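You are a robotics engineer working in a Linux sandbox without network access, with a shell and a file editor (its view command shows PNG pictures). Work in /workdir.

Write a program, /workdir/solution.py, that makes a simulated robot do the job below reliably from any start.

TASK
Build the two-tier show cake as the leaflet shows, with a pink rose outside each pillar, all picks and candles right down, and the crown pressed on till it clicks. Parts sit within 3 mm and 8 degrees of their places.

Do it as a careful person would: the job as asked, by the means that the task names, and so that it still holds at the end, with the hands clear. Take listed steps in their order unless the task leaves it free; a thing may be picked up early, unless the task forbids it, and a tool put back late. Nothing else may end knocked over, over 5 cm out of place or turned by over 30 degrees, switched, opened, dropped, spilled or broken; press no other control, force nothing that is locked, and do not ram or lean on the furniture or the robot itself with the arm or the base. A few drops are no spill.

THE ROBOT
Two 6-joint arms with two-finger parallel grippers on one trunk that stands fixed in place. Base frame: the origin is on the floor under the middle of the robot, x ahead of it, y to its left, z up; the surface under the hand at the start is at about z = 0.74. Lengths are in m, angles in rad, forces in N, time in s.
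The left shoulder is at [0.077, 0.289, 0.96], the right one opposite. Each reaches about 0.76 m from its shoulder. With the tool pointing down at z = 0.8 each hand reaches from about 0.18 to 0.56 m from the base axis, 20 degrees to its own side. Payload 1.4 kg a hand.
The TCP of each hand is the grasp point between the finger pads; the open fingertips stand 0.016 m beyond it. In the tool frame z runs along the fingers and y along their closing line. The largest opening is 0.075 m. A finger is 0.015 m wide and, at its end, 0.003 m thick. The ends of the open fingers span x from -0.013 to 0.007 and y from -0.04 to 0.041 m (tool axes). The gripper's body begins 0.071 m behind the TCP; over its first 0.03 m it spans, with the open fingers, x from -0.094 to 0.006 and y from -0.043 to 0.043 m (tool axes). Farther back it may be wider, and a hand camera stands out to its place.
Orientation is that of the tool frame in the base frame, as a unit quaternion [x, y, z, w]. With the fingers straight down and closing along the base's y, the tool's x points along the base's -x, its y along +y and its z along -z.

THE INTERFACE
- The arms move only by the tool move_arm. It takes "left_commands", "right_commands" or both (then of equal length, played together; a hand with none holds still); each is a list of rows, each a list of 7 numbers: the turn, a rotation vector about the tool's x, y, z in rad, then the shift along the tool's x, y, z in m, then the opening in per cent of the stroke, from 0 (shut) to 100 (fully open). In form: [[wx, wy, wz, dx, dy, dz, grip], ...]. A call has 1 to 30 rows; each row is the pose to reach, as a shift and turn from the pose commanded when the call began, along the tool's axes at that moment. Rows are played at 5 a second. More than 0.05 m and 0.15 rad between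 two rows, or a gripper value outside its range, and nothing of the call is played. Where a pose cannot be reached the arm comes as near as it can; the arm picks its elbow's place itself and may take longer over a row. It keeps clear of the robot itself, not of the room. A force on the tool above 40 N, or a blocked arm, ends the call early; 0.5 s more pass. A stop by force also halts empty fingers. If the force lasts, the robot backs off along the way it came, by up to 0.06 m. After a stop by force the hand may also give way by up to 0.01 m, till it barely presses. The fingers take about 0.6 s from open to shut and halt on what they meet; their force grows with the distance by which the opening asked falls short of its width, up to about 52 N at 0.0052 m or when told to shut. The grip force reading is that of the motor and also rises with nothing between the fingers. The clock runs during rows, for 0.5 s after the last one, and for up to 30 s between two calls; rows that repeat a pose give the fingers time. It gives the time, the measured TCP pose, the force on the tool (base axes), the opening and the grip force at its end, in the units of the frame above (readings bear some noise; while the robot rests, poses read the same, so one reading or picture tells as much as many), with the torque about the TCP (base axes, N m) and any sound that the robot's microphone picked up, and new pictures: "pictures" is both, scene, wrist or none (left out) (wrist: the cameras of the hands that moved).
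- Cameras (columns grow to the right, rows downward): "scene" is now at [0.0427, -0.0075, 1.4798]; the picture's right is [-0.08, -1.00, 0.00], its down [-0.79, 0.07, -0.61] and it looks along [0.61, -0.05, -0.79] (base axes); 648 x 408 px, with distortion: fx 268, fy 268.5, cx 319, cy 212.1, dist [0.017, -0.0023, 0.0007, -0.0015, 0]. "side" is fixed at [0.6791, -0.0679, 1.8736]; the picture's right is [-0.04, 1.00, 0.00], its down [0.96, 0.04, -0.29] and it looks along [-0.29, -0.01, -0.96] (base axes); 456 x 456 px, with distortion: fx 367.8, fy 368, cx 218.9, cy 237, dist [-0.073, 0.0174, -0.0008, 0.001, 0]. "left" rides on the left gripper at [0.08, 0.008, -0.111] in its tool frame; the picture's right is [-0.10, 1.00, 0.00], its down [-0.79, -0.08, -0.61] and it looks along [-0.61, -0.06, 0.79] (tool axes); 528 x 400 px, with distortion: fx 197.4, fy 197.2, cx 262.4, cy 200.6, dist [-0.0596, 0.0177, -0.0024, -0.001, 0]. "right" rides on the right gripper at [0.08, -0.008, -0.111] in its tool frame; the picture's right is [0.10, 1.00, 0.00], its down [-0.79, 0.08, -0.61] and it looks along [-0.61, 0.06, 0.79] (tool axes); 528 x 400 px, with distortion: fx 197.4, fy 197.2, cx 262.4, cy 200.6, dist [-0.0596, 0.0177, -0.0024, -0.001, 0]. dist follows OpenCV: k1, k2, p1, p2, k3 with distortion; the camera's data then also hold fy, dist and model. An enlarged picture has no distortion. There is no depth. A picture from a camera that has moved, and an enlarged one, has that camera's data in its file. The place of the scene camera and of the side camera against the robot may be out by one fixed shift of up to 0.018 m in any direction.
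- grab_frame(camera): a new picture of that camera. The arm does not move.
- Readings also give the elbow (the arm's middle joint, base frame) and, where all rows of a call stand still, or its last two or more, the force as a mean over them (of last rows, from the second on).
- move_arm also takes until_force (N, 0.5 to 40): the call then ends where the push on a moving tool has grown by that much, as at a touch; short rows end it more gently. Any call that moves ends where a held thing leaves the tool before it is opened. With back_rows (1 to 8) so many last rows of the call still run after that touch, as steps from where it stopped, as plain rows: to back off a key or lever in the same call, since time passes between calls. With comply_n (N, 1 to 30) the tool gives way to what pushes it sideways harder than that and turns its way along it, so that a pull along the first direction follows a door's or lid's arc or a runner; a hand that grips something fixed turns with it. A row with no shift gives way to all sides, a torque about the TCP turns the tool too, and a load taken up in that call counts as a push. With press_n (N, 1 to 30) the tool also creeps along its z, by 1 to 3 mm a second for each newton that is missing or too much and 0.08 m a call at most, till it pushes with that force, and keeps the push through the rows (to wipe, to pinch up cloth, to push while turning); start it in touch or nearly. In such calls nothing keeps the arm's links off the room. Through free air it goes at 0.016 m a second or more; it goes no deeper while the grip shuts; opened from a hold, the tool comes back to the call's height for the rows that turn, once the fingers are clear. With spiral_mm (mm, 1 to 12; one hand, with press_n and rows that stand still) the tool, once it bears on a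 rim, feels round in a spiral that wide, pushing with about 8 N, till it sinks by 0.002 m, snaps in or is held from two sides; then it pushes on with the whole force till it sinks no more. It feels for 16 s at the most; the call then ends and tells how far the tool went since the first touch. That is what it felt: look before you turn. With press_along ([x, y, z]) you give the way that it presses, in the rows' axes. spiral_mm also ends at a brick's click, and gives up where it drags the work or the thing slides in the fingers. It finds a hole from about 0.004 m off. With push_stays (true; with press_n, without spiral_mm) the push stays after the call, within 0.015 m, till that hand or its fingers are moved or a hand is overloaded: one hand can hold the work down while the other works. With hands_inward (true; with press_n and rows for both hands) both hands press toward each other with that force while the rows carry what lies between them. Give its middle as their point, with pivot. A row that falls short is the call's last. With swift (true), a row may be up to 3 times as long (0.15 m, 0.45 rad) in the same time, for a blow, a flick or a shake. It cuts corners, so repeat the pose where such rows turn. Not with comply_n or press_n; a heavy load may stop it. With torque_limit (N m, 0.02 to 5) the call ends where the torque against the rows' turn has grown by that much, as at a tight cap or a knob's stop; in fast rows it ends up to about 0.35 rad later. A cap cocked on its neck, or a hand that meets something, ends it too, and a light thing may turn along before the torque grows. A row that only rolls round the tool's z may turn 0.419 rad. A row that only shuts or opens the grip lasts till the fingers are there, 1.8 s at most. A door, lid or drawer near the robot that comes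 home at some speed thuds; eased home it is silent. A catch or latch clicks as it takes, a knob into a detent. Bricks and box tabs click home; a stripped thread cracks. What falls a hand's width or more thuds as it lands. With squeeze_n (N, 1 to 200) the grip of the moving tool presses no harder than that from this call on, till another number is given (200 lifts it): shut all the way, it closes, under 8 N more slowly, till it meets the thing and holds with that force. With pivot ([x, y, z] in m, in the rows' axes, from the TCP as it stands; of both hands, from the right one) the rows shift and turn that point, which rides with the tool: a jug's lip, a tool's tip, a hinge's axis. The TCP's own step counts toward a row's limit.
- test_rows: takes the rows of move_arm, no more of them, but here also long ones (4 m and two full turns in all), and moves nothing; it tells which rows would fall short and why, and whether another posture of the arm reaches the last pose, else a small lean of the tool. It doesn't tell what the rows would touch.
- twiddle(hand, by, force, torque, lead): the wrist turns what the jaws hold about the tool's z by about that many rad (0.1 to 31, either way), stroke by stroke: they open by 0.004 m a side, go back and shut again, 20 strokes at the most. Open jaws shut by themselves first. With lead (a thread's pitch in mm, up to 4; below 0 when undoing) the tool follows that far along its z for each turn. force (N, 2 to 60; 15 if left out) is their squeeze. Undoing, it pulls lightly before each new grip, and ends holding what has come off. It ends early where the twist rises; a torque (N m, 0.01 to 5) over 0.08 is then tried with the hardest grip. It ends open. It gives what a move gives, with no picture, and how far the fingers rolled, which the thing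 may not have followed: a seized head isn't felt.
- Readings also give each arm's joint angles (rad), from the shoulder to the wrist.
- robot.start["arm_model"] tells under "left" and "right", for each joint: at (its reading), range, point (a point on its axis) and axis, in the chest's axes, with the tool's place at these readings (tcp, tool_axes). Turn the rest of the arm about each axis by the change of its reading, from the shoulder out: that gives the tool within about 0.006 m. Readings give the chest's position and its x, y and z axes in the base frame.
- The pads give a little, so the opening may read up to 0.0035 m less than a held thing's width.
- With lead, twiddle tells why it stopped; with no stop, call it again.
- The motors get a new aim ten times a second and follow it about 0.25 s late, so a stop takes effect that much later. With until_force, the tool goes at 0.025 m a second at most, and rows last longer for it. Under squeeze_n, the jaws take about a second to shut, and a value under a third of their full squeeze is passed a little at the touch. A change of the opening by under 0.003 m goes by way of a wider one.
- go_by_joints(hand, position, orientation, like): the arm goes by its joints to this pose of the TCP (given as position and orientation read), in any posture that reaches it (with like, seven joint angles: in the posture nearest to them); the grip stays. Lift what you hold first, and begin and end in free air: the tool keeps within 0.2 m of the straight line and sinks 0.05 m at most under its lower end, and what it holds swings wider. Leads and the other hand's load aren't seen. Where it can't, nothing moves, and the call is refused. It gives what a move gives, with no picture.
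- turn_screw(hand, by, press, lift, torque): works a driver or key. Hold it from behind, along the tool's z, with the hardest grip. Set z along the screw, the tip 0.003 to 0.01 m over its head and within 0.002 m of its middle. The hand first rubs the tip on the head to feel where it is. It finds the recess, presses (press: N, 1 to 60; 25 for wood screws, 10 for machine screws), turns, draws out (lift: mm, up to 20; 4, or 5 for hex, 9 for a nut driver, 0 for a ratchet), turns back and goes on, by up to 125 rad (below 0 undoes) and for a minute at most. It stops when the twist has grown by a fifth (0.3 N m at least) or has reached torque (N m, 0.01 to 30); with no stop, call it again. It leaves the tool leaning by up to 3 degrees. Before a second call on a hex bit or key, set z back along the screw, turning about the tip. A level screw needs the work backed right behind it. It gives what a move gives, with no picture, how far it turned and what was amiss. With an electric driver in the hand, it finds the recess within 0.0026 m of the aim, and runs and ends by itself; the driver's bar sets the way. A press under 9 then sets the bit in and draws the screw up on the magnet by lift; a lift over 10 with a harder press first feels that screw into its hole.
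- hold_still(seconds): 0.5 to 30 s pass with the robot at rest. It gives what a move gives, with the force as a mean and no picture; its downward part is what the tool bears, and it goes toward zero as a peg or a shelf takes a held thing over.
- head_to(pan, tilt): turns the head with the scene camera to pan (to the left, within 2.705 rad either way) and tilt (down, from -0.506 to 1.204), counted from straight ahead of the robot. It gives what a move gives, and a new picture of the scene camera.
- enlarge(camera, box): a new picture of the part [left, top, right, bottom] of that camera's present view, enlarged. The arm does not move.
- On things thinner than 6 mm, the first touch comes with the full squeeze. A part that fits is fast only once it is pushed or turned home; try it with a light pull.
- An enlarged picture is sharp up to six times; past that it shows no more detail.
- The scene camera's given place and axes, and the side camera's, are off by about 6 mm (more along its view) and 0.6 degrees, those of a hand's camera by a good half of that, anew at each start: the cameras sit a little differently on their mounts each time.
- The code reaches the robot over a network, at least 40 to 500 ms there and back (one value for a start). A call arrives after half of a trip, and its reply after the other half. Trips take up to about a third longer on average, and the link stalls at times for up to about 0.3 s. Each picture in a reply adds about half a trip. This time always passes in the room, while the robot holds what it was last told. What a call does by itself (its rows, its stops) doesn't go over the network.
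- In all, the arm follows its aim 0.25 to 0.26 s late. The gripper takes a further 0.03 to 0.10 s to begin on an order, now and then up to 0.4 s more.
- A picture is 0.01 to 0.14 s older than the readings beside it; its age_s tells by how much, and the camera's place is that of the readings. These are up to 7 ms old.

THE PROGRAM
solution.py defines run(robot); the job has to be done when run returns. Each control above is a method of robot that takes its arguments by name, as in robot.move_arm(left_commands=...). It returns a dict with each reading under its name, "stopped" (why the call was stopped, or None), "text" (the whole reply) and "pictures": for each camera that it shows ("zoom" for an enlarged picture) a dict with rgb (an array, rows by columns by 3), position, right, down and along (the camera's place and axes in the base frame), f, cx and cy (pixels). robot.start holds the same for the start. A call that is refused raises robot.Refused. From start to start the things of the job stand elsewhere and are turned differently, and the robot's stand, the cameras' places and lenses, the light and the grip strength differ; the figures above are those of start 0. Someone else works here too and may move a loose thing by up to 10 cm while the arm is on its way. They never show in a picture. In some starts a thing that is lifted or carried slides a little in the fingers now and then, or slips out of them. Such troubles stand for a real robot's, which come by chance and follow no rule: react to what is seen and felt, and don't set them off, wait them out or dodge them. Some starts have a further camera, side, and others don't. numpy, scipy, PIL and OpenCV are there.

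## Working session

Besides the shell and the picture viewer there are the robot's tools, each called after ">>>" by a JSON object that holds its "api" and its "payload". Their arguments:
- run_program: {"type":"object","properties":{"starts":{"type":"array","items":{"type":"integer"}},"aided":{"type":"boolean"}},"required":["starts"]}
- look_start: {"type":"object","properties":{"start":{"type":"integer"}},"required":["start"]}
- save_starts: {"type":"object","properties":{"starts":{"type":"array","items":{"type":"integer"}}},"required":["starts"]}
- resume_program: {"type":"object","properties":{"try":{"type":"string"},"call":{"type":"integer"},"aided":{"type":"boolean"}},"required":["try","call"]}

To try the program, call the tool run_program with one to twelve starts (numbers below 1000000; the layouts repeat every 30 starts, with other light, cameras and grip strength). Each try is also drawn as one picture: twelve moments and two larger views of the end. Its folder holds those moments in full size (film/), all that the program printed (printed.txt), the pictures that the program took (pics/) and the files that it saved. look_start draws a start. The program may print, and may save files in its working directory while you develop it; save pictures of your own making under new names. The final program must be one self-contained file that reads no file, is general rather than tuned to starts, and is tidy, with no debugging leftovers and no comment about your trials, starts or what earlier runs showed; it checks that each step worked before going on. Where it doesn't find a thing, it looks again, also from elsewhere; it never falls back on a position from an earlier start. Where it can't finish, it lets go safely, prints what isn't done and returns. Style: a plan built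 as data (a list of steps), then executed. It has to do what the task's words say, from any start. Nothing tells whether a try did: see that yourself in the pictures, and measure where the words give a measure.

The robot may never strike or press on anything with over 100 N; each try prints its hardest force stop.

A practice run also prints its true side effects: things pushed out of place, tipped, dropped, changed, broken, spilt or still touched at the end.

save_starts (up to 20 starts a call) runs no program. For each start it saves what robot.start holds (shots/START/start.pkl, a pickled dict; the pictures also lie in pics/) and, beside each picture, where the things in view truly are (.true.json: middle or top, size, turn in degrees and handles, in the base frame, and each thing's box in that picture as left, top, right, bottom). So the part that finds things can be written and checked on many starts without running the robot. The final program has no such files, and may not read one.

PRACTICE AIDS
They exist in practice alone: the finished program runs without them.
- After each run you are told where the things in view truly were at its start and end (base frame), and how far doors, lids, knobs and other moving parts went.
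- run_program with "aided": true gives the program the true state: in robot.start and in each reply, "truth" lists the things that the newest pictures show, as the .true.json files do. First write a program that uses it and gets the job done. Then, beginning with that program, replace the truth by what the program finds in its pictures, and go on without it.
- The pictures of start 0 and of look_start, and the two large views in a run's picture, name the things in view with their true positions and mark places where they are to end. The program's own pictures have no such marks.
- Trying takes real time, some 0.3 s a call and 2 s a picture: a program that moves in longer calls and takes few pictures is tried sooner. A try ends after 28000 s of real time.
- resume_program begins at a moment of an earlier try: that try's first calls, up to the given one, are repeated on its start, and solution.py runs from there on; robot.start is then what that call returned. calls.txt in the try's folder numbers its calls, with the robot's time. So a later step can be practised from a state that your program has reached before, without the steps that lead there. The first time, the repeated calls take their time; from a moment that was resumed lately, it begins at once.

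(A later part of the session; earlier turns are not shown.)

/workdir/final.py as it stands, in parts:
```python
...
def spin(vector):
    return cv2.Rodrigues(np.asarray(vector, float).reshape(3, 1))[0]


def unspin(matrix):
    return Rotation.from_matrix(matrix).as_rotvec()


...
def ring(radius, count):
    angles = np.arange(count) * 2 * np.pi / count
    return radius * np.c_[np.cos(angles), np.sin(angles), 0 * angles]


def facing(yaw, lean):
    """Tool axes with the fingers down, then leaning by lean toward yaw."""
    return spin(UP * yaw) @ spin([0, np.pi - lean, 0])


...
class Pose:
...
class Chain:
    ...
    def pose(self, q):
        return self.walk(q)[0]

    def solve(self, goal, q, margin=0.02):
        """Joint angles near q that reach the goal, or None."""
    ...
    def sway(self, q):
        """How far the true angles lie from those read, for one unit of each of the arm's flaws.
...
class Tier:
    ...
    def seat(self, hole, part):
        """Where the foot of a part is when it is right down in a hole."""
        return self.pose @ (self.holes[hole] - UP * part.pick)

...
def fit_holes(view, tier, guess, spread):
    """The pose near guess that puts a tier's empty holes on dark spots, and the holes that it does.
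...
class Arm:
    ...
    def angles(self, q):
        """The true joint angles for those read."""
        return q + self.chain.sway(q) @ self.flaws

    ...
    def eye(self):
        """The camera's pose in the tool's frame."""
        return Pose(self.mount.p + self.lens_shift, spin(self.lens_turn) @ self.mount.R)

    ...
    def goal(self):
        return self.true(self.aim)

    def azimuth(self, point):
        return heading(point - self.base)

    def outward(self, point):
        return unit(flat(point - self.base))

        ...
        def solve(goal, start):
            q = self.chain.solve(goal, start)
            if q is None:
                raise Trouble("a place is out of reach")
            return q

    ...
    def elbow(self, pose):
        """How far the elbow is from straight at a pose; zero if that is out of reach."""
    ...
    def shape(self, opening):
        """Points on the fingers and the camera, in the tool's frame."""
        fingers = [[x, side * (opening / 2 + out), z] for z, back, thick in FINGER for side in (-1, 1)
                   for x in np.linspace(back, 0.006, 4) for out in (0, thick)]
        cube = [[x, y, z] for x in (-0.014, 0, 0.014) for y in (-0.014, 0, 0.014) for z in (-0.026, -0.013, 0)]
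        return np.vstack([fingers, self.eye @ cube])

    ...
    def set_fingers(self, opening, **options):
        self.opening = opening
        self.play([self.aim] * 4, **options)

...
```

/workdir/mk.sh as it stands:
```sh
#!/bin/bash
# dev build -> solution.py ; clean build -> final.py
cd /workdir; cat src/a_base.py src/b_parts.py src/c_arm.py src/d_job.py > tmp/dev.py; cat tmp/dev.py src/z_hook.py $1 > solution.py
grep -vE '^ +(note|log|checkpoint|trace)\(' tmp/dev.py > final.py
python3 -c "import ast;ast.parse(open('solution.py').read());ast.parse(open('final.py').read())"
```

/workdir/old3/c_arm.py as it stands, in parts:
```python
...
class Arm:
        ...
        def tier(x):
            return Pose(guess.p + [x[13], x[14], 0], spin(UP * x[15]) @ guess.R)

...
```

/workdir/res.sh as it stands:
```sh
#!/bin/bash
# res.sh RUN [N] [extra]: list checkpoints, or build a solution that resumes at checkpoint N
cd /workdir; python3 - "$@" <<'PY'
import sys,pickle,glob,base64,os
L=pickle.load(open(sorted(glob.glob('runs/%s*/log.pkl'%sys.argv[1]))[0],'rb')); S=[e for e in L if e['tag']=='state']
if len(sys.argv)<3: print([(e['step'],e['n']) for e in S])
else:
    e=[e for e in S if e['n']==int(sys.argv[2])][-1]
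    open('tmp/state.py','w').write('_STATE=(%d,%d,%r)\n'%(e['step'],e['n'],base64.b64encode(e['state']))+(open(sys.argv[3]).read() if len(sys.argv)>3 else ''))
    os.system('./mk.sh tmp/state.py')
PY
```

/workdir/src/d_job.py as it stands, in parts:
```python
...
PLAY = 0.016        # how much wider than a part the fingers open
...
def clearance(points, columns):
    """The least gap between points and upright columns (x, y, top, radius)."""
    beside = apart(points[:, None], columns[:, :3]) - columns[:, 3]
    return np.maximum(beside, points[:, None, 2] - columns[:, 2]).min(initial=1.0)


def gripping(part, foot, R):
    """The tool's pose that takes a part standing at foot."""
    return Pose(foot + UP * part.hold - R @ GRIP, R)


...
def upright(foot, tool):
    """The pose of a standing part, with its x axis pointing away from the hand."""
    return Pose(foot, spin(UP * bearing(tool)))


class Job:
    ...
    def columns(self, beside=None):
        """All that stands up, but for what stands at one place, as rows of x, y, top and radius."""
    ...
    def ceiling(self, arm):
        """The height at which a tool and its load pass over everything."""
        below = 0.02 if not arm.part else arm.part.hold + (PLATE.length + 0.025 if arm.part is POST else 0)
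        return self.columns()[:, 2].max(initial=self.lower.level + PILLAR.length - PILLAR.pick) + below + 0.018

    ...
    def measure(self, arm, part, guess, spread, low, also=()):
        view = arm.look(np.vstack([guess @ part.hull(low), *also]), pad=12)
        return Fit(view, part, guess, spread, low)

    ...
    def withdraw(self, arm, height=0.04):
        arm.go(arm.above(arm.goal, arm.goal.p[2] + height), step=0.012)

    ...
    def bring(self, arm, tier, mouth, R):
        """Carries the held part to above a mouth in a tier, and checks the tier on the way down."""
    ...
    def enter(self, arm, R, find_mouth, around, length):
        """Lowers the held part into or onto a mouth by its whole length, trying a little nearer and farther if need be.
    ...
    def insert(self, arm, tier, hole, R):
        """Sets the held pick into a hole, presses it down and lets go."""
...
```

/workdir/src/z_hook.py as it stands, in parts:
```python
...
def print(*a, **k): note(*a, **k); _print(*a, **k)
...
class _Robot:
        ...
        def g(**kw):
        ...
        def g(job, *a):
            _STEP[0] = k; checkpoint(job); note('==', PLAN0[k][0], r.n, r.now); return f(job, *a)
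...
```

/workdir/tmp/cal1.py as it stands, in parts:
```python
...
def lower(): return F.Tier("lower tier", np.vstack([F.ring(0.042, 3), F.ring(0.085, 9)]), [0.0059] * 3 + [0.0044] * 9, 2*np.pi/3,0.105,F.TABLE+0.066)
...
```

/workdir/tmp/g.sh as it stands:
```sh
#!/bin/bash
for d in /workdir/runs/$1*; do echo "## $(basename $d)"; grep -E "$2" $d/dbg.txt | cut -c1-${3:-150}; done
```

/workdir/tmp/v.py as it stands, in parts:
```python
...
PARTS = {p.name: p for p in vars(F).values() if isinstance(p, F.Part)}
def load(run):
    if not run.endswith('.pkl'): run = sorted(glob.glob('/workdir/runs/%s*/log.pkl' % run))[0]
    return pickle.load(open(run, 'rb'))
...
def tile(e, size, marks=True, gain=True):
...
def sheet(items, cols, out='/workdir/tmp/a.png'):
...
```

```bash
cd /workdir; tmp/g.sh 024 'stock|calibrated|joined' 170 | head -70; grep -B6 -m2 'Trouble' runs/024_start5/dbg.txt | cut -c1-150; tail -32 runs/024_start16/dbg.txt | cut -c1-150 | head -22
```

```text
## 024_start10
left calibrated 2 True [21.6 20.8] [ 0. -1.  0.  0.  0.  0.] [1.2 2.  2.5 0.3 0.  0.  0. ] [0.4604 0.0235 0.806 ] 0.7618515869764441
left calibrated 11 True [0.9 0.4 1.  1.2 1.3 2.2 1.3 1.2 1.7 0.6 1.4] [-0.6 -0.5 -1.  -3.  -0.5  1.7] [ 1.   1.7  2.8  0.3 -8.9  2.3  0. ] [0.4106 0.0336 0.806 ] 0.147360
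right calibrated 11 True [1.  0.8 1.4 0.9 1.4 2.  1.5 0.7 1.7 0.9 0.8] [-0.  -0.9  0.2 -0.3  1.4  3.6] [1.  2.  3.1 0.3 2.3 2.7 1.6] [0.4058 0.0349 0.806 ] 0.133705738130
joined [0.4083 0.0342 0.806 ] 0.1408483848600211 [-0.0028  0.0035  0.    ] 0.005869677908698856 2.2 [-0.2 -0.4 -0.9 -3.1 -0.5  1.7] [-9.4  5.   0.6]
joined [0.408  0.0343 0.806 ] 0.13847775160686832 [-0.0028  0.0035  0.    ] 0.005869677908698856 2.0 [ 0.2 -1.   0.2 -0.4  1.4  3.6] [6.  0.6 1.6]
stock by head {'pink rose': 3, 'yellow rose': 6, 'pillar': 3}
stock {'pink rose': 3, 'yellow rose': 6, 'pillar': 2}
stock {'pink rose': 3, 'yellow rose': 6, 'pillar': 3}
   stock crown [(np.float64(0.55), np.float64(0.74)), (np.float64(0.57), np.float64(0.748)), (np.float64(0.61), np.float64(0.766))]
stock by head {'candle': 6, 'crown': 1}
   stock crown [(np.float64(0.57), np.float64(0.74)), (np.float64(0.58), np.float64(0.748)), (np.float64(0.53), np.float64(0.766))]
stock {'candle': 6, 'crown': 1}
   stock crown [(np.float64(0.58), np.float64(0.74)), (np.float64(0.58), np.float64(0.748)), (np.float64(0.61), np.float64(0.766))]
stock by head {'candle': 0, 'crown': 1}
   stock crown [(np.float64(0.49), np.float64(0.74)), (np.float64(0.51), np.float64(0.748)), (np.float64(0.48), np.float64(0.766))]
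stock {'candle': 0, 'crown': 1}
   stock crown [(np.float64(0.58), np.float64(0.74)), (np.float64(0.58), np.float64(0.748)), (np.float64(0.61), np.float64(0.766))]
stock by head {'candle': 0, 'crown': 1}
   stock crown [(np.float64(0.53), np.float64(0.74)), (np.float64(0.53), np.float64(0.748)), (np.float64(0.49), np.float64(0.766))]
stock {'candle': 0, 'crown': 1}
   stock crown [(np.float64(0.58), np.float64(0.74)), (np.float64(0.59), np.float64(0.748)), (np.float64(0.61), np.float64(0.766))]
stock by head {'candle': 0, 'crown': 1}
   stock crown [(np.float64(0.52), np.float64(0.74)), (np.float64(0.55), np.float64(0.748)), (np.float64(0.5), np.float64(0.766))]
stock {'candle': 0, 'crown': 1}
   stock crown [(np.float64(0.58), np.float64(0.74)), (np.float64(0.59), np.float64(0.748)), (np.float64(0.61), np.float64(0.766))]
stock by head {'candle': 0, 'crown': 1}
   stock crown [(np.float64(0.55), np.float64(0.74)), (np.float64(0.55), np.float64(0.748)), (np.float64(0.51), np.float64(0.766))]
stock {'candle': 0, 'crown': 1}
## 024_start16
left calibrated 11 True [0.8 1.1 0.9 1.5 1.6 3.1 2.1 0.9 1.6 1.2 0.9] [ 0.4 -0.5 -0.3  6.7  1.  -0.5] [  0.7   2.1   3.    0.3  22.6 -10.4  -2.9] [ 0.4803 -0.0192  0.806 
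right calibrated 11 True [0.8 0.4 1.4 1.  2.1 1.9 2.  0.8 1.8 0.7 0.6] [-0.1 -1.   0.2  0.3 -0.4 -2.9] [1.1 1.7 2.7 0.3 3.3 5.8 0.9] [ 0.4881 -0.0006  0.806 ] -0.11465955
joined [ 0.4844 -0.0103  0.806 ] -0.11537845154919955 [ 0.0063 -0.0099  0.    ] -0.01540380311971834 2.9 [-0.1 -0.5 -0.6  7.   1.1 -0.5] [23.5 -5.2 -4.2]
joined [ 0.4842 -0.0098  0.806 ] -0.11851721292414277 [ 0.0063 -0.0099  0.    ] -0.01540380311971834 2.1 [-0.4 -0.9  0.1  0.3 -0.4 -2.9] [-2. -2.  1.]
stock by head {'pink rose': 3, 'yellow rose': 6, 'pillar': 3}
stock {'pink rose': 3, 'yellow rose': 6, 'pillar': 2}
stock {'pink rose': 3, 'yellow rose': 6, 'pillar': 3}
   stock crown [(np.float64(0.58), np.float64(0.74)), (np.float64(0.59), np.float64(0.748)), (np.float64(0.6), np.float64(0.766))]
stock by head {'candle': 6, 'crown': 1}
   stock crown [(np.float64(0.54), np.float64(0.74)), (np.float64(0.54), np.float64(0.748)), (np.float64(0.51), np.float64(0.766))]
stock {'candle': 6, 'crown': 1}
   stock crown [(np.float64(0.59), np.float64(0.74)), (np.float64(0.58), np.float64(0.748)), (np.float64(0.59), np.float64(0.766))]
stock by head {'candle': 0, 'crown': 1}
   stock crown [(np.float64(0.52), np.float64(0.74)), (np.float64(0.52), np.float64(0.748)), (np.float64(0.43), np.float64(0.766))]
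stock {'candle': 0, 'crown': 1}
   stock crown [(np.float64(0.59), np.float64(0.74)), (np.float64(0.59), np.float64(0.748)), (np.float64(0.59), np.float64(0.766))]
stock by head {'candle': 0, 'crown': 1}
   stock crown [(np.float64(0.5), np.float64(0.74)), (np.float64(0.49), np.float64(0.748)), (np.float64(0.43), np.float64(0.766))]
stock {'candle': 0, 'crown': 1}
   stock crown [(np.float64(0.6), np.float64(0.74)), (np.float64(0.59), np.float64(0.748)), (np.float64(0.6), np.float64(0.766))]
stock by head {'candle': 0, 'crown': 1}
   stock crown [(np.float64(0.51), np.float64(0.74)), (np.float64(0.49), np.float64(0.748)), (np.float64(0.48), np.float64(0.766))]
stock {'candle': 0, 'crown': 1}
   stock crown [(np.float64(0.6), np.float64(0.74)), (np.float64(0.59), np.float64(0.748)), (np.float64(0.6), np.float64(0.766))]
stock by head {'candle': 0, 'crown': 1}
   stock crown [(np.float64(0.48), np.float64(0.74)), (np.float64(0.48), np.float64(0.748)), (np.float64(0.48), np.float64(0.766))]
stock {'candle': 0, 'crown': 1}
## 024_start17
left calibrated 11 True [0.9 0.3 0.7 1.2 1.4 1.6 1.3 0.9 1.6 0.9 0.5] [ 0.7 -0.8 -0.4 -0.6  1.9  2. ] [ 0.9  2.2  2.9  0.3 -2.7  3.6  0.9] [ 0.5238 -0.0281  0.806 ] 0.006
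right calibrated 11 True [0.6 0.7 0.8 1.1 0.7 1.  0.9 0.7 1.3 0.7 0.7] [ 0.8 -1.  -0.4 -3.6  1.4 -4.2] [  1.    2.4   2.8   0.3 -12.4  -3.7   2.2] [ 0.5275 -0.0327  0.806
joined [ 0.5258 -0.0304  0.806 ] 0.01016491812380814 [ 0.0101 -0.0072  0.    ] -0.005256640881604158 1.6 [ 0.6 -0.8 -0.5 -0.6  1.9  2. ] [-1.8 -0.1  0.6]
joined [ 0.5256 -0.0305  0.806 ] 0.012046003798833744 [ 0.0101 -0.0072  0.    ] -0.005256640881604158 1.3 [ 0.7 -1.  -0.3 -3.6  1.5 -4.2] [-14.6  -0.4   2.5]
stock by head {'pink rose': 3, 'yellow rose': 6, 'pillar': 3}
stock {'pink rose': 3, 'yellow rose': 6, 'pillar': 2}
stock {'pink rose': 3, 'yellow rose': 6, 'pillar': 3}
stock by head {'pink rose': 3, 'yellow rose': 6, 'pillar': 0}
stock {'pink rose': 3, 'yellow rose': 6, 'pillar': 0}
stock by head {'pink rose': 3, 'yellow rose': 6, 'pillar': 0}
stock {'pink rose': 3, 'yellow rose': 6, 'pillar': 0}
## 024_start2
   at 0.76 [0.  0.2 0.1] z 750.7 err [-0.2  0.7  2.7]
   at 0.75 [0.1 0.7 0. ] z 750.7 err [1.3 2.5 3. ]
   at 0.78 [ 0.  -0.6 -0.2] z 750.6 err [-0.3 -1.  -1.8]
   width 0.0285
   put 8.2 20.0 elbow 0.7
   tier [11] 9 [1.4 0.5 0.1] 0.25 0.8062
Trouble: the lower tier is not where it was
   @ 162 Trouble [('insert', 1301), ('bring', 1238), ('check_tier', 1060)]
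== press the crown on 682 1003.3
crown t 1003.3 682
   stock crown [(np.float64(0.6), np.float64(0.74)), (np.float64(0.59), np.float64(0.748)), (np.float64(0.6), np.float64(0.766))]
stock by head {'candle': 0, 'crown': 1}
   stock crown [(np.float64(0.48), np.float64(0.74)), (np.float64(0.48), np.float64(0.748)), (np.float64(0.48), np.float64(0.766))]
stock {'candle': 0, 'crown': 1}
   plan right 0.1 [32.  0.]
   above 0.61 [ 0.3655 -0.3799  0.765 ] [ 5.3  3.2 -1. ]
   at 0.64 [0.9 0.8 0.1] z 765.1 err [ -0.1   1.1 -19.8]
   at 0.67 [0.4 0.3 0.1] z 765.2 err [-0.4  0.1  0.3]
   width 0.0271
   put 0.0 0.0 elbow 0.77
   tier [] 0 [0. 0. 0.] 1.0 0.898
   post 0.67 [ 2.8 -1.5  0.2]
   held 0.46 moved [ 0.4  0.6 -0. ] [-0.4  0.6] post 0.7 [ 0.2 -0.9 -0.1] tilt 0.5 err [ -0.2  -1.6 -10.6]
   held 0.46 moved [ 0.2  0.5 -0. ] [-0.5  0.5] post 0.59 [-0.  -0.5 -0.2] tilt 1.7 err [ 1.2  0.2 -4.9]
   held 0.45 moved [0.4 0.6 0. ] [-0.4  0.3] post 0.59 [ 0.1 -0.8 -0.2] tilt 1.5 err [-0.1  0.2 -3.9]
   depth 6.4 [ 0.4 -0.4]   !! 706 1063.1 None ['heard: snap']
 full 8.0 off [-0.1  1.1]
== take the hands away 708 1066.5
Trouble: a place is out of reach
   @ 708 Trouble [('clear', 1545), ('withdraw', 1179), ('above', 681)]
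```

```bash
cd /workdir; python3 - <<'EOF'
import sys; sys.path.insert(0,'tmp')
from v import *
it=[]
for r,ns in (('024_start5',(162,208)),('024_start7',(160,202)),('024_start17',(165,209))):
    for e in load(r):
        if e['tag']=='check_tier' and e['n'] in ns: it.append((r+' %d'%e['n'],tile(e,520)[1]))
sheet(it,3)
EOF
```

```text
(no output)
```

View /workdir/tmp/a.png

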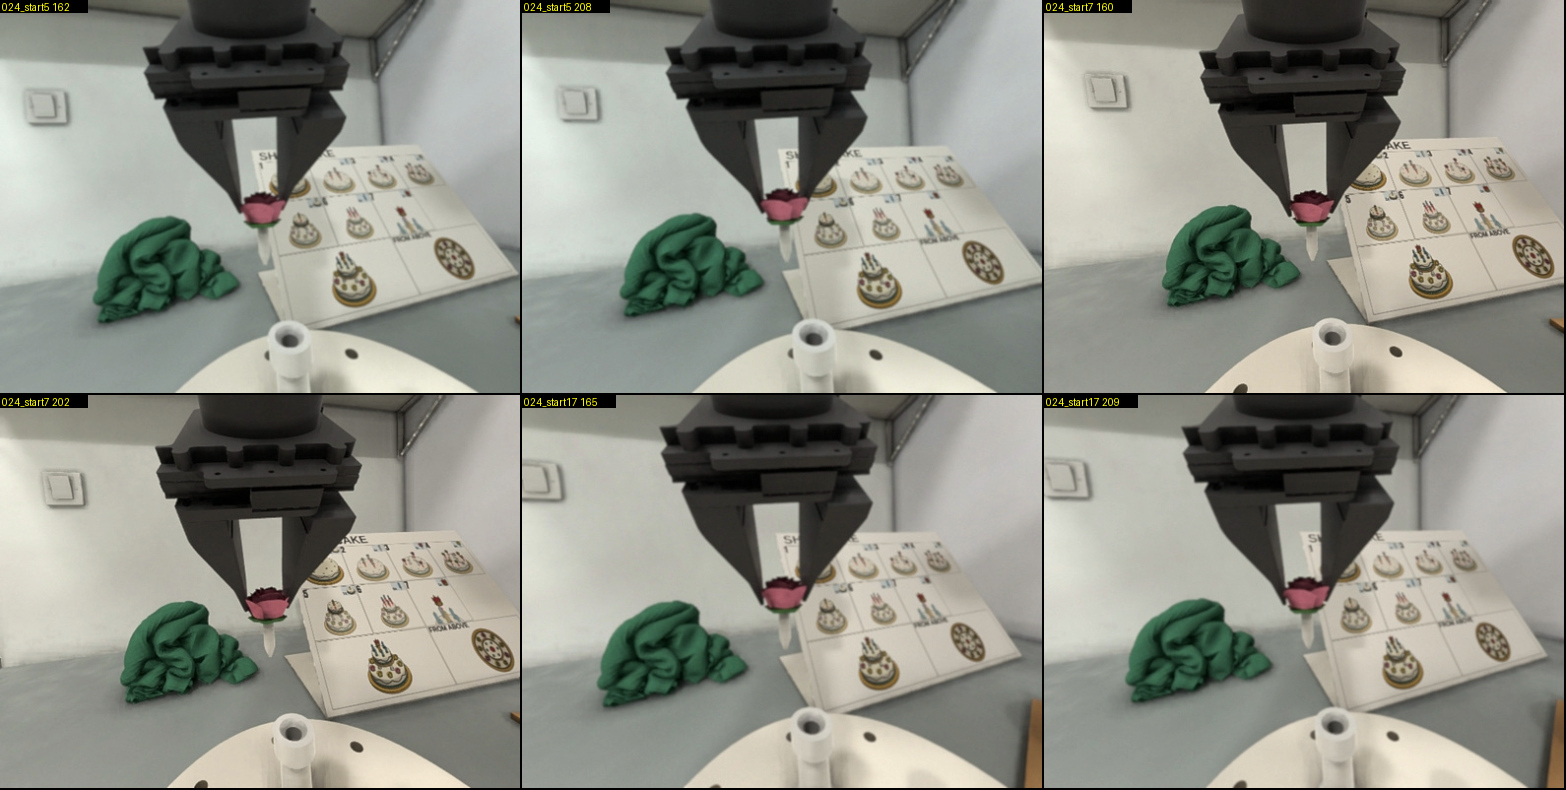

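```bash
cd /workdir; cat > tmp/st.py <<'EOF'
import sys,zlib; sys.path.insert(0,'tmp')
from v import *
UP=F.UP
def unflat(o):
    if isinstance(o,list): return [unflat(v) for v in o]
    if not (isinstance(o,tuple) and o and isinstance(o[0],str)): return o
    if o[0]=='@part': return PARTS[o[1]]
    if o[0]=='@robot': return None
    if o[0]=='@dict': return {unflat(k):unflat(v) for k,v in o[1]}
    x=object.__new__(getattr(F,o[1])); x.__dict__.update({k:unflat(v) for k,v in o[2].items()}); return x
def job(L,n):
    e=[e for e in L if e['tag']=='state' and e['n']<=n][-1]
    return unflat(pickle.loads(zlib.decompress(e['state'])))
EOF
python3 - <<'EOF'
import sys; sys.path.insert(0,'tmp')
from st import *
L=load('024_start5'); j=job(L,160); a=j.arms['left']; part=F.PINK; foot=j.lower.seat(3,part); print(j.lower.pose.p,j.lower.pose.yaw,foot)
col=j.columns(beside=foot); shape=a.shape(part.width+F.PLAY)
for lean in (36,44,48):
  for yaw in range(-60,61,10):
    tool=F.gripping(part,foot,F.facing(a.azimuth(foot)+np.radians(yaw),np.radians(lean)))
    s=[F.clearance(np.linspace(foot+UP*part.pick,tool@a.eye.p+UP*l,30)[4:],col[col[:,3]<0.03]) for l in (0,0.035,0.05)]
    e=a.elbow(tool+UP*0.05)
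    if e>0: print(lean,yaw,'gap %.1f'%(F.clearance(tool@shape,col)*1e3),'sight',(np.array(s)*1e3).round(1),'elbow %.2f'%e)
L=load('024_start16'); m=[e for e in L if e['tag']=='move' and e['n'] in (707,708)]
j=job(L,708); a=j.arms['right']; print(a.goal.p,np.degrees(a.aim),np.degrees(a.chain.limits.T),a.elbow(a.goal),j.ceiling(a)); a=j.arms['left']; print(a.goal.p,np.degrees(a.aim),np.degrees(a.angles(a.aim)),a.elbow(a.goal))
EOF
```

```text
[ 0.5509 -0.014   0.8062] 0.061224986274670344 [ 0.6358 -0.0088  0.7782]
44 -10 gap -4.4 sight [19. 19. 19.] elbow 0.30
44 0 gap -3.0 sight [13.2 13.2 13.2] elbow 0.35
44 10 gap 2.4 sight [-0.7  6.8  6.8] elbow 0.30
48 -30 gap -3.1 sight [27.7 27.7 27.7] elbow 0.21
48 -20 gap -6.9 sight [23.9 23.9 23.9] elbow 0.48
48 -10 gap -5.0 sight [19. 19. 19.] elbow 0.58
48 0 gap -4.4 sight [13.2 13.2 13.2] elbow 0.61
48 10 gap -0.3 sight [-0.7  5.7  6.7] elbow 0.58
48 20 gap 3.3 sight [-1.7 -0.5 -0.5] elbow 0.48
48 30 gap 4.8 sight [-7.8 -7.8 -7.8] elbow 0.21
[ 0.4845 -0.0106  1.015 ] [34.6995 39.7765 45.4659 62.173  90.3679  2.8742] [[-148.0002  -88.       13.7402  -88.        2.0002 -118.0001]
 [ 173.      118.0001  175.0002   88.      178.0002  118.0001]] 0.5537031767065398 1.0150000000000001
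[0.2  0.43 1.  ] [-40.1533 -12.7946 110.5689  75.6273  88.3542 -39.6874] [-35.278  -10.0758 109.2419  80.8457  89.9987 -35.2788] 1.6663354968851787
```

```bash
cd /workdir; for r in 023_start5 023_start17 022_start6 023_start15; do grep -A22 '^pink rose 3' runs/$r/printed.txt | awk '/^pink rose [69]/{exit}{print}' | grep -vE '   (at|above|width) ' | cut -c1-130; done; for r in 024_start2 024_start16; do grep -A22 '^pink rose 3' runs/$r/dbg.txt | awk '/^pink rose [69]/{exit}{print}' | grep -vE '   (at|above|width) '| cut -c1-130; done; tmp/g.sh 024 'calibrated|joined' 250 | grep -A4 -E 'start[257]$' | sed -E 's/True \[[^]]*\]//' | cut -c1-170
```

```text
pink rose 3 [0.5003 0.344  0.748 ] t 215.7 139
   plan 11.1 [ 44. -40.  20.]
   tier [3, 4, 11] 9 [1.7 0.5 0.3] 0.75 0.8065
   held 0.5 0.54 moved [-0.7  0.3 -0.1] [0.6 0.5] * tilt 0.9 err [ 3.1  2.  -7.7]
   held 0.54 0.57 moved [-1.4  0.2 -0.2] [0.3 0.7] * tilt 0.8 err [-1.9 -0.7 -3.9]
   held 0.5 0.52 moved [0.3 0.2 0. ] [0.4 0. ] - tilt 1.1 err [-0.5 -1.7  3.1]
   held 0.61 0.63 moved [-1.5  0.1 -0.1] [0.2 0.7] - tilt 1.2 err [ 1.6 -1.8 -2.1]
   held 0.55 0.59 moved [-0.1 -1.1  0. ] [-0.6  0.1] * tilt 0.9 err [  0.2   1.4 -10.1]
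   held 0.54 0.61 moved [-1.2  0.2 -0.2] [0.5 0.7] * tilt 0.5 err [-1.7 -0.8 -7.6]
   held 0.54 0.56 moved [-1.4  0.1 -0.2] [0.2 0.7] * tilt 0.5 err [-0.8 -0.7 -3.5]
   depth 4.5 [1.5 1. ] full 28.9 off [ 0.4 -0.5]
   pressed 3 -0.5
   seated 0.0 [0. 0. 0.]
pink rose 3 [0.4835 0.3251 0.748 ] t 244.5 144
   plan 10.6 [ 44. -40.  20.]
   tier [4, 11] 9 [ 1.2  0.8 -0.3] 0.5 0.8061
   held 0.51 0.53 moved [-1.6 -0.1 -0.4] [-0.   0.7] * tilt 1.0 err [ 4.2  1.  -6.1]
   held 0.51 0.53 moved [-1.4 -0.  -0.4] [0.1 0.7] * tilt 0.3 err [ 0.2 -0.2 -6.3]
   depth 5.6 [2.  0.2] full 28.3 off [1.9 0.2]
   pressed 3 -0.3
   seated 0.09 [ 0.  -0.2  1.1]
pink rose 3 [0.4123 0.3295 0.748 ] t 261.5 164
   plan 4.9 [ 36. -30.  50.]
   tier [3, 4, 5, 7, 8, 9, 10, 11] 8 [-1.4  3.   1.8] 1.0 0.8078
   held 0.7 0.75 moved [ 0.1  0.  -0.3] [0.5 0. ] tilt 1.6 err [ 2.  -1.2 -0.9]
   held 0.73 0.73 moved [-1.1 -0.1 -0.3] [0.2 0.7] tilt 1.2 err [ 0.5  0.9 -5.7]
   held 0.66 0.67 moved [-1.4 -0.1 -0.3] [0.3 0.8] tilt 1.0 err [-2.4  1.4 -9.1]
   held 0.72 0.77 moved [-0.4 -0.  -0.4] [0.4 0.3] tilt 1.2 err [ 0.  -1.8 -3.1]
   held 0.75 0.77 moved [-1.  -0.1 -0.3] [0.2 0.6] tilt 1.2 err [ 0.4  0.8 -4.4]
   depth 3.8 [ 0.5 -2. ] then 9.6 full 28.2 off [ 0.2 -0. ]
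   pressed 3 -0.9
   seated 0.9 [0.2 0.9 0.7]
pink rose 3 [0.3529 0.3196 0.748 ] t 279.1 185
   plan 2.4 [28.  0.  0.]
   tier [3, 4, 5, 10, 11] 7 [-1.3 -1.4 -1.3] 0.78 0.806
   held 0.69 0.72 moved [-1.2 -0.  -0.1] [0.3 0.7] * tilt 1.1 err [  1.2  -0.  -10.3]
   held 0.73 0.74 moved [-1.4 -0.1  0. ] [0.2 0.8] * tilt 1.0 err [ 0.3  0.1 -4.2]
   depth 8.1 [-1.4 -0.4] full 27.0 off [-0.8 -0.4]
   pressed 3 0.0
   seated 0.9 [-0.1 -0.7  1.4]
== yellow roses 207 313.0
yellow rose 8 [0.4927 0.236  0.748 ] t 313.0 207
   plan 8.4 [44.  0. 10.]
   tier [8, 10] 6 [-0.1 -1.4  0.4] 0.5 0.8064
   held 0.56 0.62 moved [-0.5  0.6 -0.2] [0.5 0.4] * tilt 1.0 err [ -0.5  -0.5 -10.6]
   held 0.64 0.69 moved [-0.7  0.9 -0.2] [0.9 0.6] * tilt 1.6 err [ 1.4 -0.3 -1.1]
pink rose 3 t 269.8 143
   plan left 7.0 [ 36. -40.]
   put 5.6 0.0 elbow 0.69
   tier [3, 4, 10, 11] 9 [ 0.8 -0.7  0.2] 1.0 0.806
   tier [3, 4, 10, 11] 9 [0.3 0.7 0.2] 1.0 0.8063
   held 0.66 moved [-1.2 -0.8  0. ] [-0.3  0.8] * tilt 0.4 err [  1.5   0.1 -10.4]
   held 0.65 moved [-0.9 -0.8  0. ] [-0.2  0.7] * tilt 0.1 err [-2.4  0.2 -7.5]
   held 0.71 moved [-0.9 -0.9  0.1] [-0.4  0.7] * tilt 0.7 err [ 0.1  0.4 -5.2]
   depth 5.3 [ 0.8 -0.5] full 27.8 off [1.  0.1]
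   seated False 0.75 [ 0.3 -0.1  0.2] 0.3
   seated True 0.86 [0.3 0.3 0.6] 0.4
pink rose 3 t 235.2 149
   plan left 6.0 [ 36. -30.]
   put 4.8 0.0 elbow 0.65
   tier [3, 4, 10, 11] 9 [-0.4 -1.1  0.2] 1.0 0.8061
   tier [3, 4, 10, 11] 9 [-0.8 -0.7 -0.4] 1.0 0.8057
   held 0.67 moved [-0.3  0.1 -0.2] [0.3 0.4] * tilt 0.5 err [-0.1 -0.1 -8.8]
   held 0.66 moved [-1.3 -0.2 -0.1] [-0.  1.] - tilt 1.2 err [ 0.3 -0.2 -4.6]
   depth 6.1 [-0.   0.4] full 27.5 off [ 1.8 -0.2]
   seated False 0.78 [ 0.3 -0.3  1.3] 0.3
   seated True 0.89 [ 0.2 -0.   1.3] 0.4
## 024_start2
left calibrated 11  [-0.6 -0.8  0.5  5.4 -0.6 -2.5] [  1.1   2.1   3.    0.3  17.  -14.2  -0.6] [ 0.4923 -0.0011  0.806 ] -0.09727117128602145
right calibrated 11  [ 0.3 -0.7  0.3 -0.  -0.  -4.2] [ 1.   1.8  3.   0.3 -0.4 -2.7  2.9] [0.4926 0.0105 0.806 ] -0.10290414249543756
joined [0.4926 0.0044 0.806 ] -0.0971331471757679 [-0.0069  0.0042  0.    ] 0.0025984190913859173 2.5 [-0.6 -0.7  0.1  5.7 -0.6 -2.5] [16.6 -8.6 -2.1]
joined [0.4924 0.0048 0.806 ] -0.10176618615209143 [-0.0069  0.0042  0.    ] 0.0025984190913859173 3.2 [ 0.3 -0.7  0.4 -0.2 -0.  -4.3] [-0.1 -8.7  3.5]
## 024_start5
left calibrated 11  [-0.1 -1.6  0.2 -3.1  2.7 -2.8] [  1.1   2.1   2.8   0.3   4.8 -15.2   0.3] [ 0.5509 -0.0203  0.806 ] 0.06935503252790602
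right calibrated 11  [ 0.2 -1.3 -0.2 -2.8  3.4  2.6] [ 1.2  2.   2.9  0.3  5.  12.7  0.9] [ 0.5488 -0.0082  0.806 ] 0.042698224632069265
joined [ 0.5502 -0.0145  0.806 ] 0.05998320831611161 [ 0.0061 -0.0052  0.    ] 0.007445034378697812 2.4 [ 0.4 -1.5 -0.1 -2.9  2.6 -2.8] [ 6.2 -4.6 -0.7]
joined [ 0.5496 -0.0141  0.806 ] 0.051468938789369256 [ 0.0061 -0.0052  0.    ] 0.007445034378697812 2.6 [ 0.7 -1.3 -0.4 -2.7  3.3  2.6] [7.5 2.6 0.1]
## 024_start7
left calibrated 11  [ 0.3 -0.9 -0.4  1.9  2.4  0.5] [ 0.7  2.1  2.7  0.3  8.6 -8.6 -2.8] [0.5452 0.0056 0.806 ] 0.004270965517608563
right calibrated 11  [-1.  -1.3  0.1 -0.1 -1.  -1.6] [ 1.3  2.   2.7  0.3  4.3  8.1 -0.9] [0.551 0.016 0.806] -0.010196868344138247
joined [0.5482 0.0107 0.806 ] 0.00021252473940299045 [-0.0079  0.0036  0.    ] -0.011529809563900484 1.5 [ 0.6 -0.9 -0.4  1.9  2.4  0.4] [12.4 -1.8 -2.9]
joined [0.5479 0.0109 0.806 ] -0.004074791072228057 [-0.0079  0.0036  0.    ] -0.011529809563900484 2.2 [-0.7 -1.2 -0.1 -0.  -1.  -1.6] [ 2.7 -0.2 -1.1]
```

```bash
cd /workdir; cat > tmp/cal9.py <<'EOF'
import sys,json; sys.path.insert(0,'tmp')
from st import *
from scipy.optimize import least_squares
class R: pass
DATA=[]
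for s,T in ((2,(0.497,0.01)),(5,(0.528,-0.015)),(7,(0.542,0.012)),(10,(0.401,0.032)),(16,(0.487,-0.007)),(17,(0.524,-0.028))):
    L=load('024_start%d'%s); r=R(); r.start=pickle.load(open('shots/%d/start.pkl'%s,'rb')); j=job(L,130)
    for h in ('left','right'):
        e=[e for e in L if e['tag']=='cal' and e['hand']==h][-1]
        a=j.arms[h]; sg=[(q,F.Pose(p,R_)) for q,p,R_ in e['sightings']]
        DATA.append((s,a,sg,np.array([*T,0.806]),j.lower.pose))
def fit(a,sg,guess,leeway,sp=0.0004,sr=0.0015,hp=0.004,extra=()):
    n=len(sg); ne=len(extra)
    spread=np.r_[F.FLAW_SPREAD,[0.005]*3,leeway,leeway,0.1,[0.002]*n,[e[1] for e in extra]]
    usual=np.r_[F.FLAWS,np.zeros(len(spread)-13)]
    sw=[a.chain.sway(q) for q,_ in sg]; front=F.Pose(F.TRUEST*[1,a.side,1],F.facing(0,0)); home=a.chain.solve(front,a.chain.rest); hs=a.chain.sway(home)
    def mis(y):
        x=usual+y*spread; t=F.Pose(guess.p+[x[16],x[17],0],F.spin(UP*x[18])@guess.R); ex=dict(zip([e[0] for e in extra],x[19+n:])); g=lambda k:ex.get(k,0)
        eye=F.Pose(a.mount.p+a.lens_shift+[g('ex'),g('ey'),g('ez')],F.spin(x[13:16])@a.mount.R); er=[]
        for (q,seen),S,pl in zip(sg,sw,x[19:19+n]):
            qq=q+S@x[:13]+np.eye(6)[0]*pl+(q-home)*[g('k%d'%i) for i in range(6)]
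            pose=a.chain.pose(qq)@eye@F.Pose(seen.p*(1+g('sc')),seen.R)
            pose=F.Pose(pose.p+[0,0,g('z')],F.spin([g('tx'),g('ty'),0])@pose.R)
            er+=[(pose.p-t.p)/sp,F.unspin(pose.R@t.R.T)/sr]
        return np.r_[np.ravel(er),(a.chain.pose(home+hs@x[:13]).p-front.p)/hp,y]
    f=least_squares(mis,np.zeros(len(spread)),method='lm',ftol=1e-4); x=usual+f.x*spread
    return x,f.fun[:6*n].reshape(-1,6)*([sp]*3+[sr]*3),(a.chain.pose(home+hs@x[:13]).p-front.p),x[19+n:]
if __name__=='__main__':
  for name,kw in (('now',{}),('loose',dict(sp=0.0008,sr=0.003)),('loose hp3',dict(sp=0.0008,sr=0.003,hp=0.0025)),('eye',dict(extra=[('ex',.002),('ey',.002),('ez',.002)])),('sc',dict(extra=[('sc',.02)])),('k',dict(extra=[('k%d'%i,.01) for i in range(6)]))):
    E=[];M=[];X=[]
    for s,a,sg,T,P in DATA:
        x,m,h,ex=fit(a,sg,F.Pose(T,P.R),0.03,**kw); d=np.r_[x[16:18],0]; o=a.outward(T); E.append([d@o,d@np.cross(UP,o)*a.side]); M.append([np.sqrt((m[:,:3]**2).mean()),np.sqrt((m[:,3:]**2).mean())]); X.append(ex)
    E=np.array(E)*1e3; print(name,'radial',E[:,0].round(0),'side',E[:,1].round(0),'rms',(np.mean(M,0)*1e3).round(2),np.mean(X,0).round(4),np.std(X,0).round(4))
  for s,a,sg,T,P in DATA:
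    x,m,h,ex=fit(a,sg,F.Pose(T,P.R),0.0005,hp=1); print(s,a.hand[0],np.degrees(x[:6]).round(1),(x[10:13]*1e3).round(1),'home',(h*1e3).round(1),(np.sqrt((m[:,:3]**2).mean())*1e3).round(2))
EOF
python3 tmp/cal9.py
```

```text
now radial [ 2.  2. 22. 21.  6. 10.  6.  5.  2.  5.  3.  1.] side [-12.  -5.   7.   5.  -5.  -1.   7.  -0. -16.  -3.   0.   9.] rms [0.54 2.06] [] []
loose radial [3. 4. 3. 1. 5. 6. 2. 4. 3. 4. 2. 0.] side [-13.  -5.   6.   6.  -5.  -2.   7.  -0. -16.  -3.   1.   9.] rms [0.61 2.15] [] []
loose hp3 radial [4. 4. 2. 0. 4. 5. 1. 3. 4. 4. 2. 1.] side [-12.  -5.   6.   5.  -6.  -2.   8.  -1. -17.  -3.   0.   9.] rms [0.61 2.16] [] []
eye radial [ 1.  1. 20. 18.  3.  0.  2.  3. -0.  3.  1. -1.] side [-12.  -4.   7.   6.  -5.  -2.   7.  -0. -16.  -3.   1.   8.] rms [0.45 1.87] [ 0.0019  0.     -0.0023] [0.0004 0.0006 0.0004]
sc radial [ 1.  2. 22. 22.  6. 10.  6.  6.  1.  6.  0.  0.] side [-13.  -5.   7.   5.  -5.  -1.   7.   0. -16.  -3.   0.   9.] rms [0.53 2.05] [-0.0002] [0.0013]
k radial [ 2.  3. 22. 21.  7.  9.  3.  5.  2.  6.  8.  1.] side [-12.  -4.   7.   5.  -5.  -1.   8.   1. -16.  -3.   1.   9.] rms [0.45 1.94] [-0.0096  0.0016  0.0028 -0.0015 -0.012   0.0051] [0.0017 0.0027 0.0012 0.0012 0.0048 0.0013]
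2 l [-1.6 -0.8  0.2  5.7 -0.6 -2.5] [ 16.2 -10.6  -2. ] home [-2.6 11.3  1.4] 0.67
2 r [-0.1 -0.7  0.3  0.  -0.  -4.2] [ 1.9 -0.1  2.7] home [-0.8 -5.7  0.9] 0.82
5 l [ 1.8 -1.5  0.1 -3.2  2.5 -2.7] [-8.2  5.9  1. ] home [-1.7  0.9  0.5] 0.56
5 r [ 1.6 -1.3 -0.2 -2.9  3.3  2.7] [-9.1 -5.5  1.7] home [-0.6  1.2  0.6] 0.57
7 l [ 0.5 -0.9 -0.7  2.2  2.4  0.5] [ 5.3 -0.9 -4.1] home [-0.2  7.4 -0.2] 0.39
7 r [-0.1 -1.2 -0.  -0.1 -1.  -1.6] [-0.2 -3.9 -0.8] home [-3.3 -4.4  0.6] 0.6
10 l [ 0.6 -0.4 -0.6 -3.3 -0.5  1.6] [-12.5   6.9   2. ] home [-3.1 -5.6  0.4] 0.58
10 r [ 0.6 -0.9  0.1 -0.4  1.4  3.6] [ 1.4 -4.2  1.7] home [-0.1 -3.   0.7] 0.54
16 l [-0.7 -0.5 -0.6  6.9  1.  -0.5] [22.9 -6.8 -4.1] home [ 1.5 15.1  1.5] 0.57
16 r [-0.2 -0.9  0.1  0.4 -0.4 -2.9] [ 1.7 -0.5  0.6] home [-1.8 -4.8  1.2] 0.57
17 l [ 0.8 -0.8 -0.4 -0.6  1.9  2. ] [-1.8  4.6  0.9] home [-0.4  3.   1.2] 0.45
17 r [ 1.2 -1.  -0.3 -3.6  1.5 -4.2] [-13.5  -2.4   2.5] home [-3.9  3.4  1.4] 0.34
```

```bash
cd /workdir; ./res.sh 024_start16 | cut -c1-300; cat > tmp/x1.py <<'EOF'
def _ins(self, arm, tier, hole, R):
    def find_mouth(view):
        nonlocal pose
        if view: pose, _ = fit_holes(view, tier, pose, [0.003, 0.003, 0.00005, 0.001, 0.001, 0.005])
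        return pose @ tier.holes[hole]
    part = arm.part
    self.bring(arm, tier, tier.pose @ tier.holes[hole], R)
    pose = tier.pose
    foot, _ = self.enter(arm, R, find_mouth, ring(0.012, 8), part.pick - 0.012)
    seat = find_mouth(None) - UP * part.pick
    for k in range(2):
        fit = self.measure(arm, part, upright(seat + UP * 0.005, arm.tool), [0.0007, 0.0015, 0.005, 0.02, 0.02], part.pick - 0.005)
        print('TEST', k, fit.share, (fit.pose.p - seat) * 1e3, self.robot.last['left_ft_force'])
        arm.set_fingers(part.width + PLAY)
    tier.parts[hole], arm.part = part, None
    self.withdraw(arm)
Job.insert = _ins
PLAN = PLAN[:4]
EOF
./res.sh 024_start16 $(python3 - <<'EOF'
import sys; sys.path.insert(0,'tmp')
from v import *
print([e['n'] for e in load('024_start16') if e['tag']=='state' and e['step']==3][0])
EOF
) tmp/x1.py; head -c 30 tmp/state.py
```

```text
[(0, 0), (1, 6), (2, 58), (2, 58), (2, 91), (2, 122), (3, 149), (3, 149), (3, 174), (3, 205), (4, 230), (4, 230), (4, 259), (4, 286), (4, 313), (4, 353), (4, 382), (5, 413), (6, 452), (6, 452), (6, 487), (6, 516), (6, 544), (6, 573), (6, 600), (7, 629), (7, 640), (7, 654), (7, 668), (7, 682), (8, 70
_STATE=(3,149,b'eJzt1gt0lNW5MO
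```

```bash
cd /workdir; ls; wc -l src/*.py; cat mk.sh; cat res.sh; cat tmp/x1.py
```

```text
dev
final.py
mk.sh
old3
pics
res.sh
runs
shots
solution.py
src
start0
tmp
  243 src/a_base.py
  327 src/b_parts.py
  261 src/c_arm.py
  776 src/d_job.py
   85 src/z_hook.py
 1692 total
#!/bin/bash
# dev build -> solution.py ; clean build -> final.py
cd /workdir; cat src/a_base.py src/b_parts.py src/c_arm.py src/d_job.py > tmp/dev.py; cat tmp/dev.py src/z_hook.py $1 > solution.py
grep -vE '^ +(note|log|checkpoint|trace)\(' tmp/dev.py > final.py
python3 -c "import ast;ast.parse(open('solution.py').read());ast.parse(open('final.py').read())"
#!/bin/bash
# res.sh RUN [N] [extra]: list checkpoints, or build a solution that resumes at checkpoint N
cd /workdir; python3 - "$@" <<'PY'
import sys,pickle,glob,base64,os
L=pickle.load(open(sorted(glob.glob('runs/%s*/log.pkl'%sys.argv[1]))[0],'rb')); S=[e for e in L if e['tag']=='state']
if len(sys.argv)<3: print([(e['step'],e['n']) for e in S])
else:
    e=[e for e in S if e['n']==int(sys.argv[2])][-1]
    open('tmp/state.py','w').write('_STATE=(%d,%d,%r)\n'%(e['step'],e['n'],base64.b64encode(e['state']))+(open(sys.argv[3]).read() if len(sys.argv)>3 else ''))
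    os.system('./mk.sh tmp/state.py')
PY
def _ins(self, arm, tier, hole, R):
    def find_mouth(view):
        nonlocal pose
        if view: pose, _ = fit_holes(view, tier, pose, [0.003, 0.003, 0.00005, 0.001, 0.001, 0.005])
        return pose @ tier.holes[hole]
    part = arm.part
    self.bring(arm, tier, tier.pose @ tier.holes[hole], R)
    pose = tier.pose
    foot, _ = self.enter(arm, R, find_mouth, ring(0.012, 8), part.pick - 0.012)
    seat = find_mouth(None) - UP * part.pick
    for k in range(2):
        fit = self.measure(arm, part, upright(seat + UP * 0.005, arm.tool), [0.0007, 0.0015, 0.005, 0.02, 0.02], part.pick - 0.005)
        print('TEST', k, fit.share, (fit.pose.p - seat) * 1e3, self.robot.last['left_ft_force'])
        arm.set_fingers(part.width + PLAY)
    tier.parts[hole], arm.part = part, None
    self.withdraw(arm)
Job.insert = _ins
PLAN = PLAN[:4]
```

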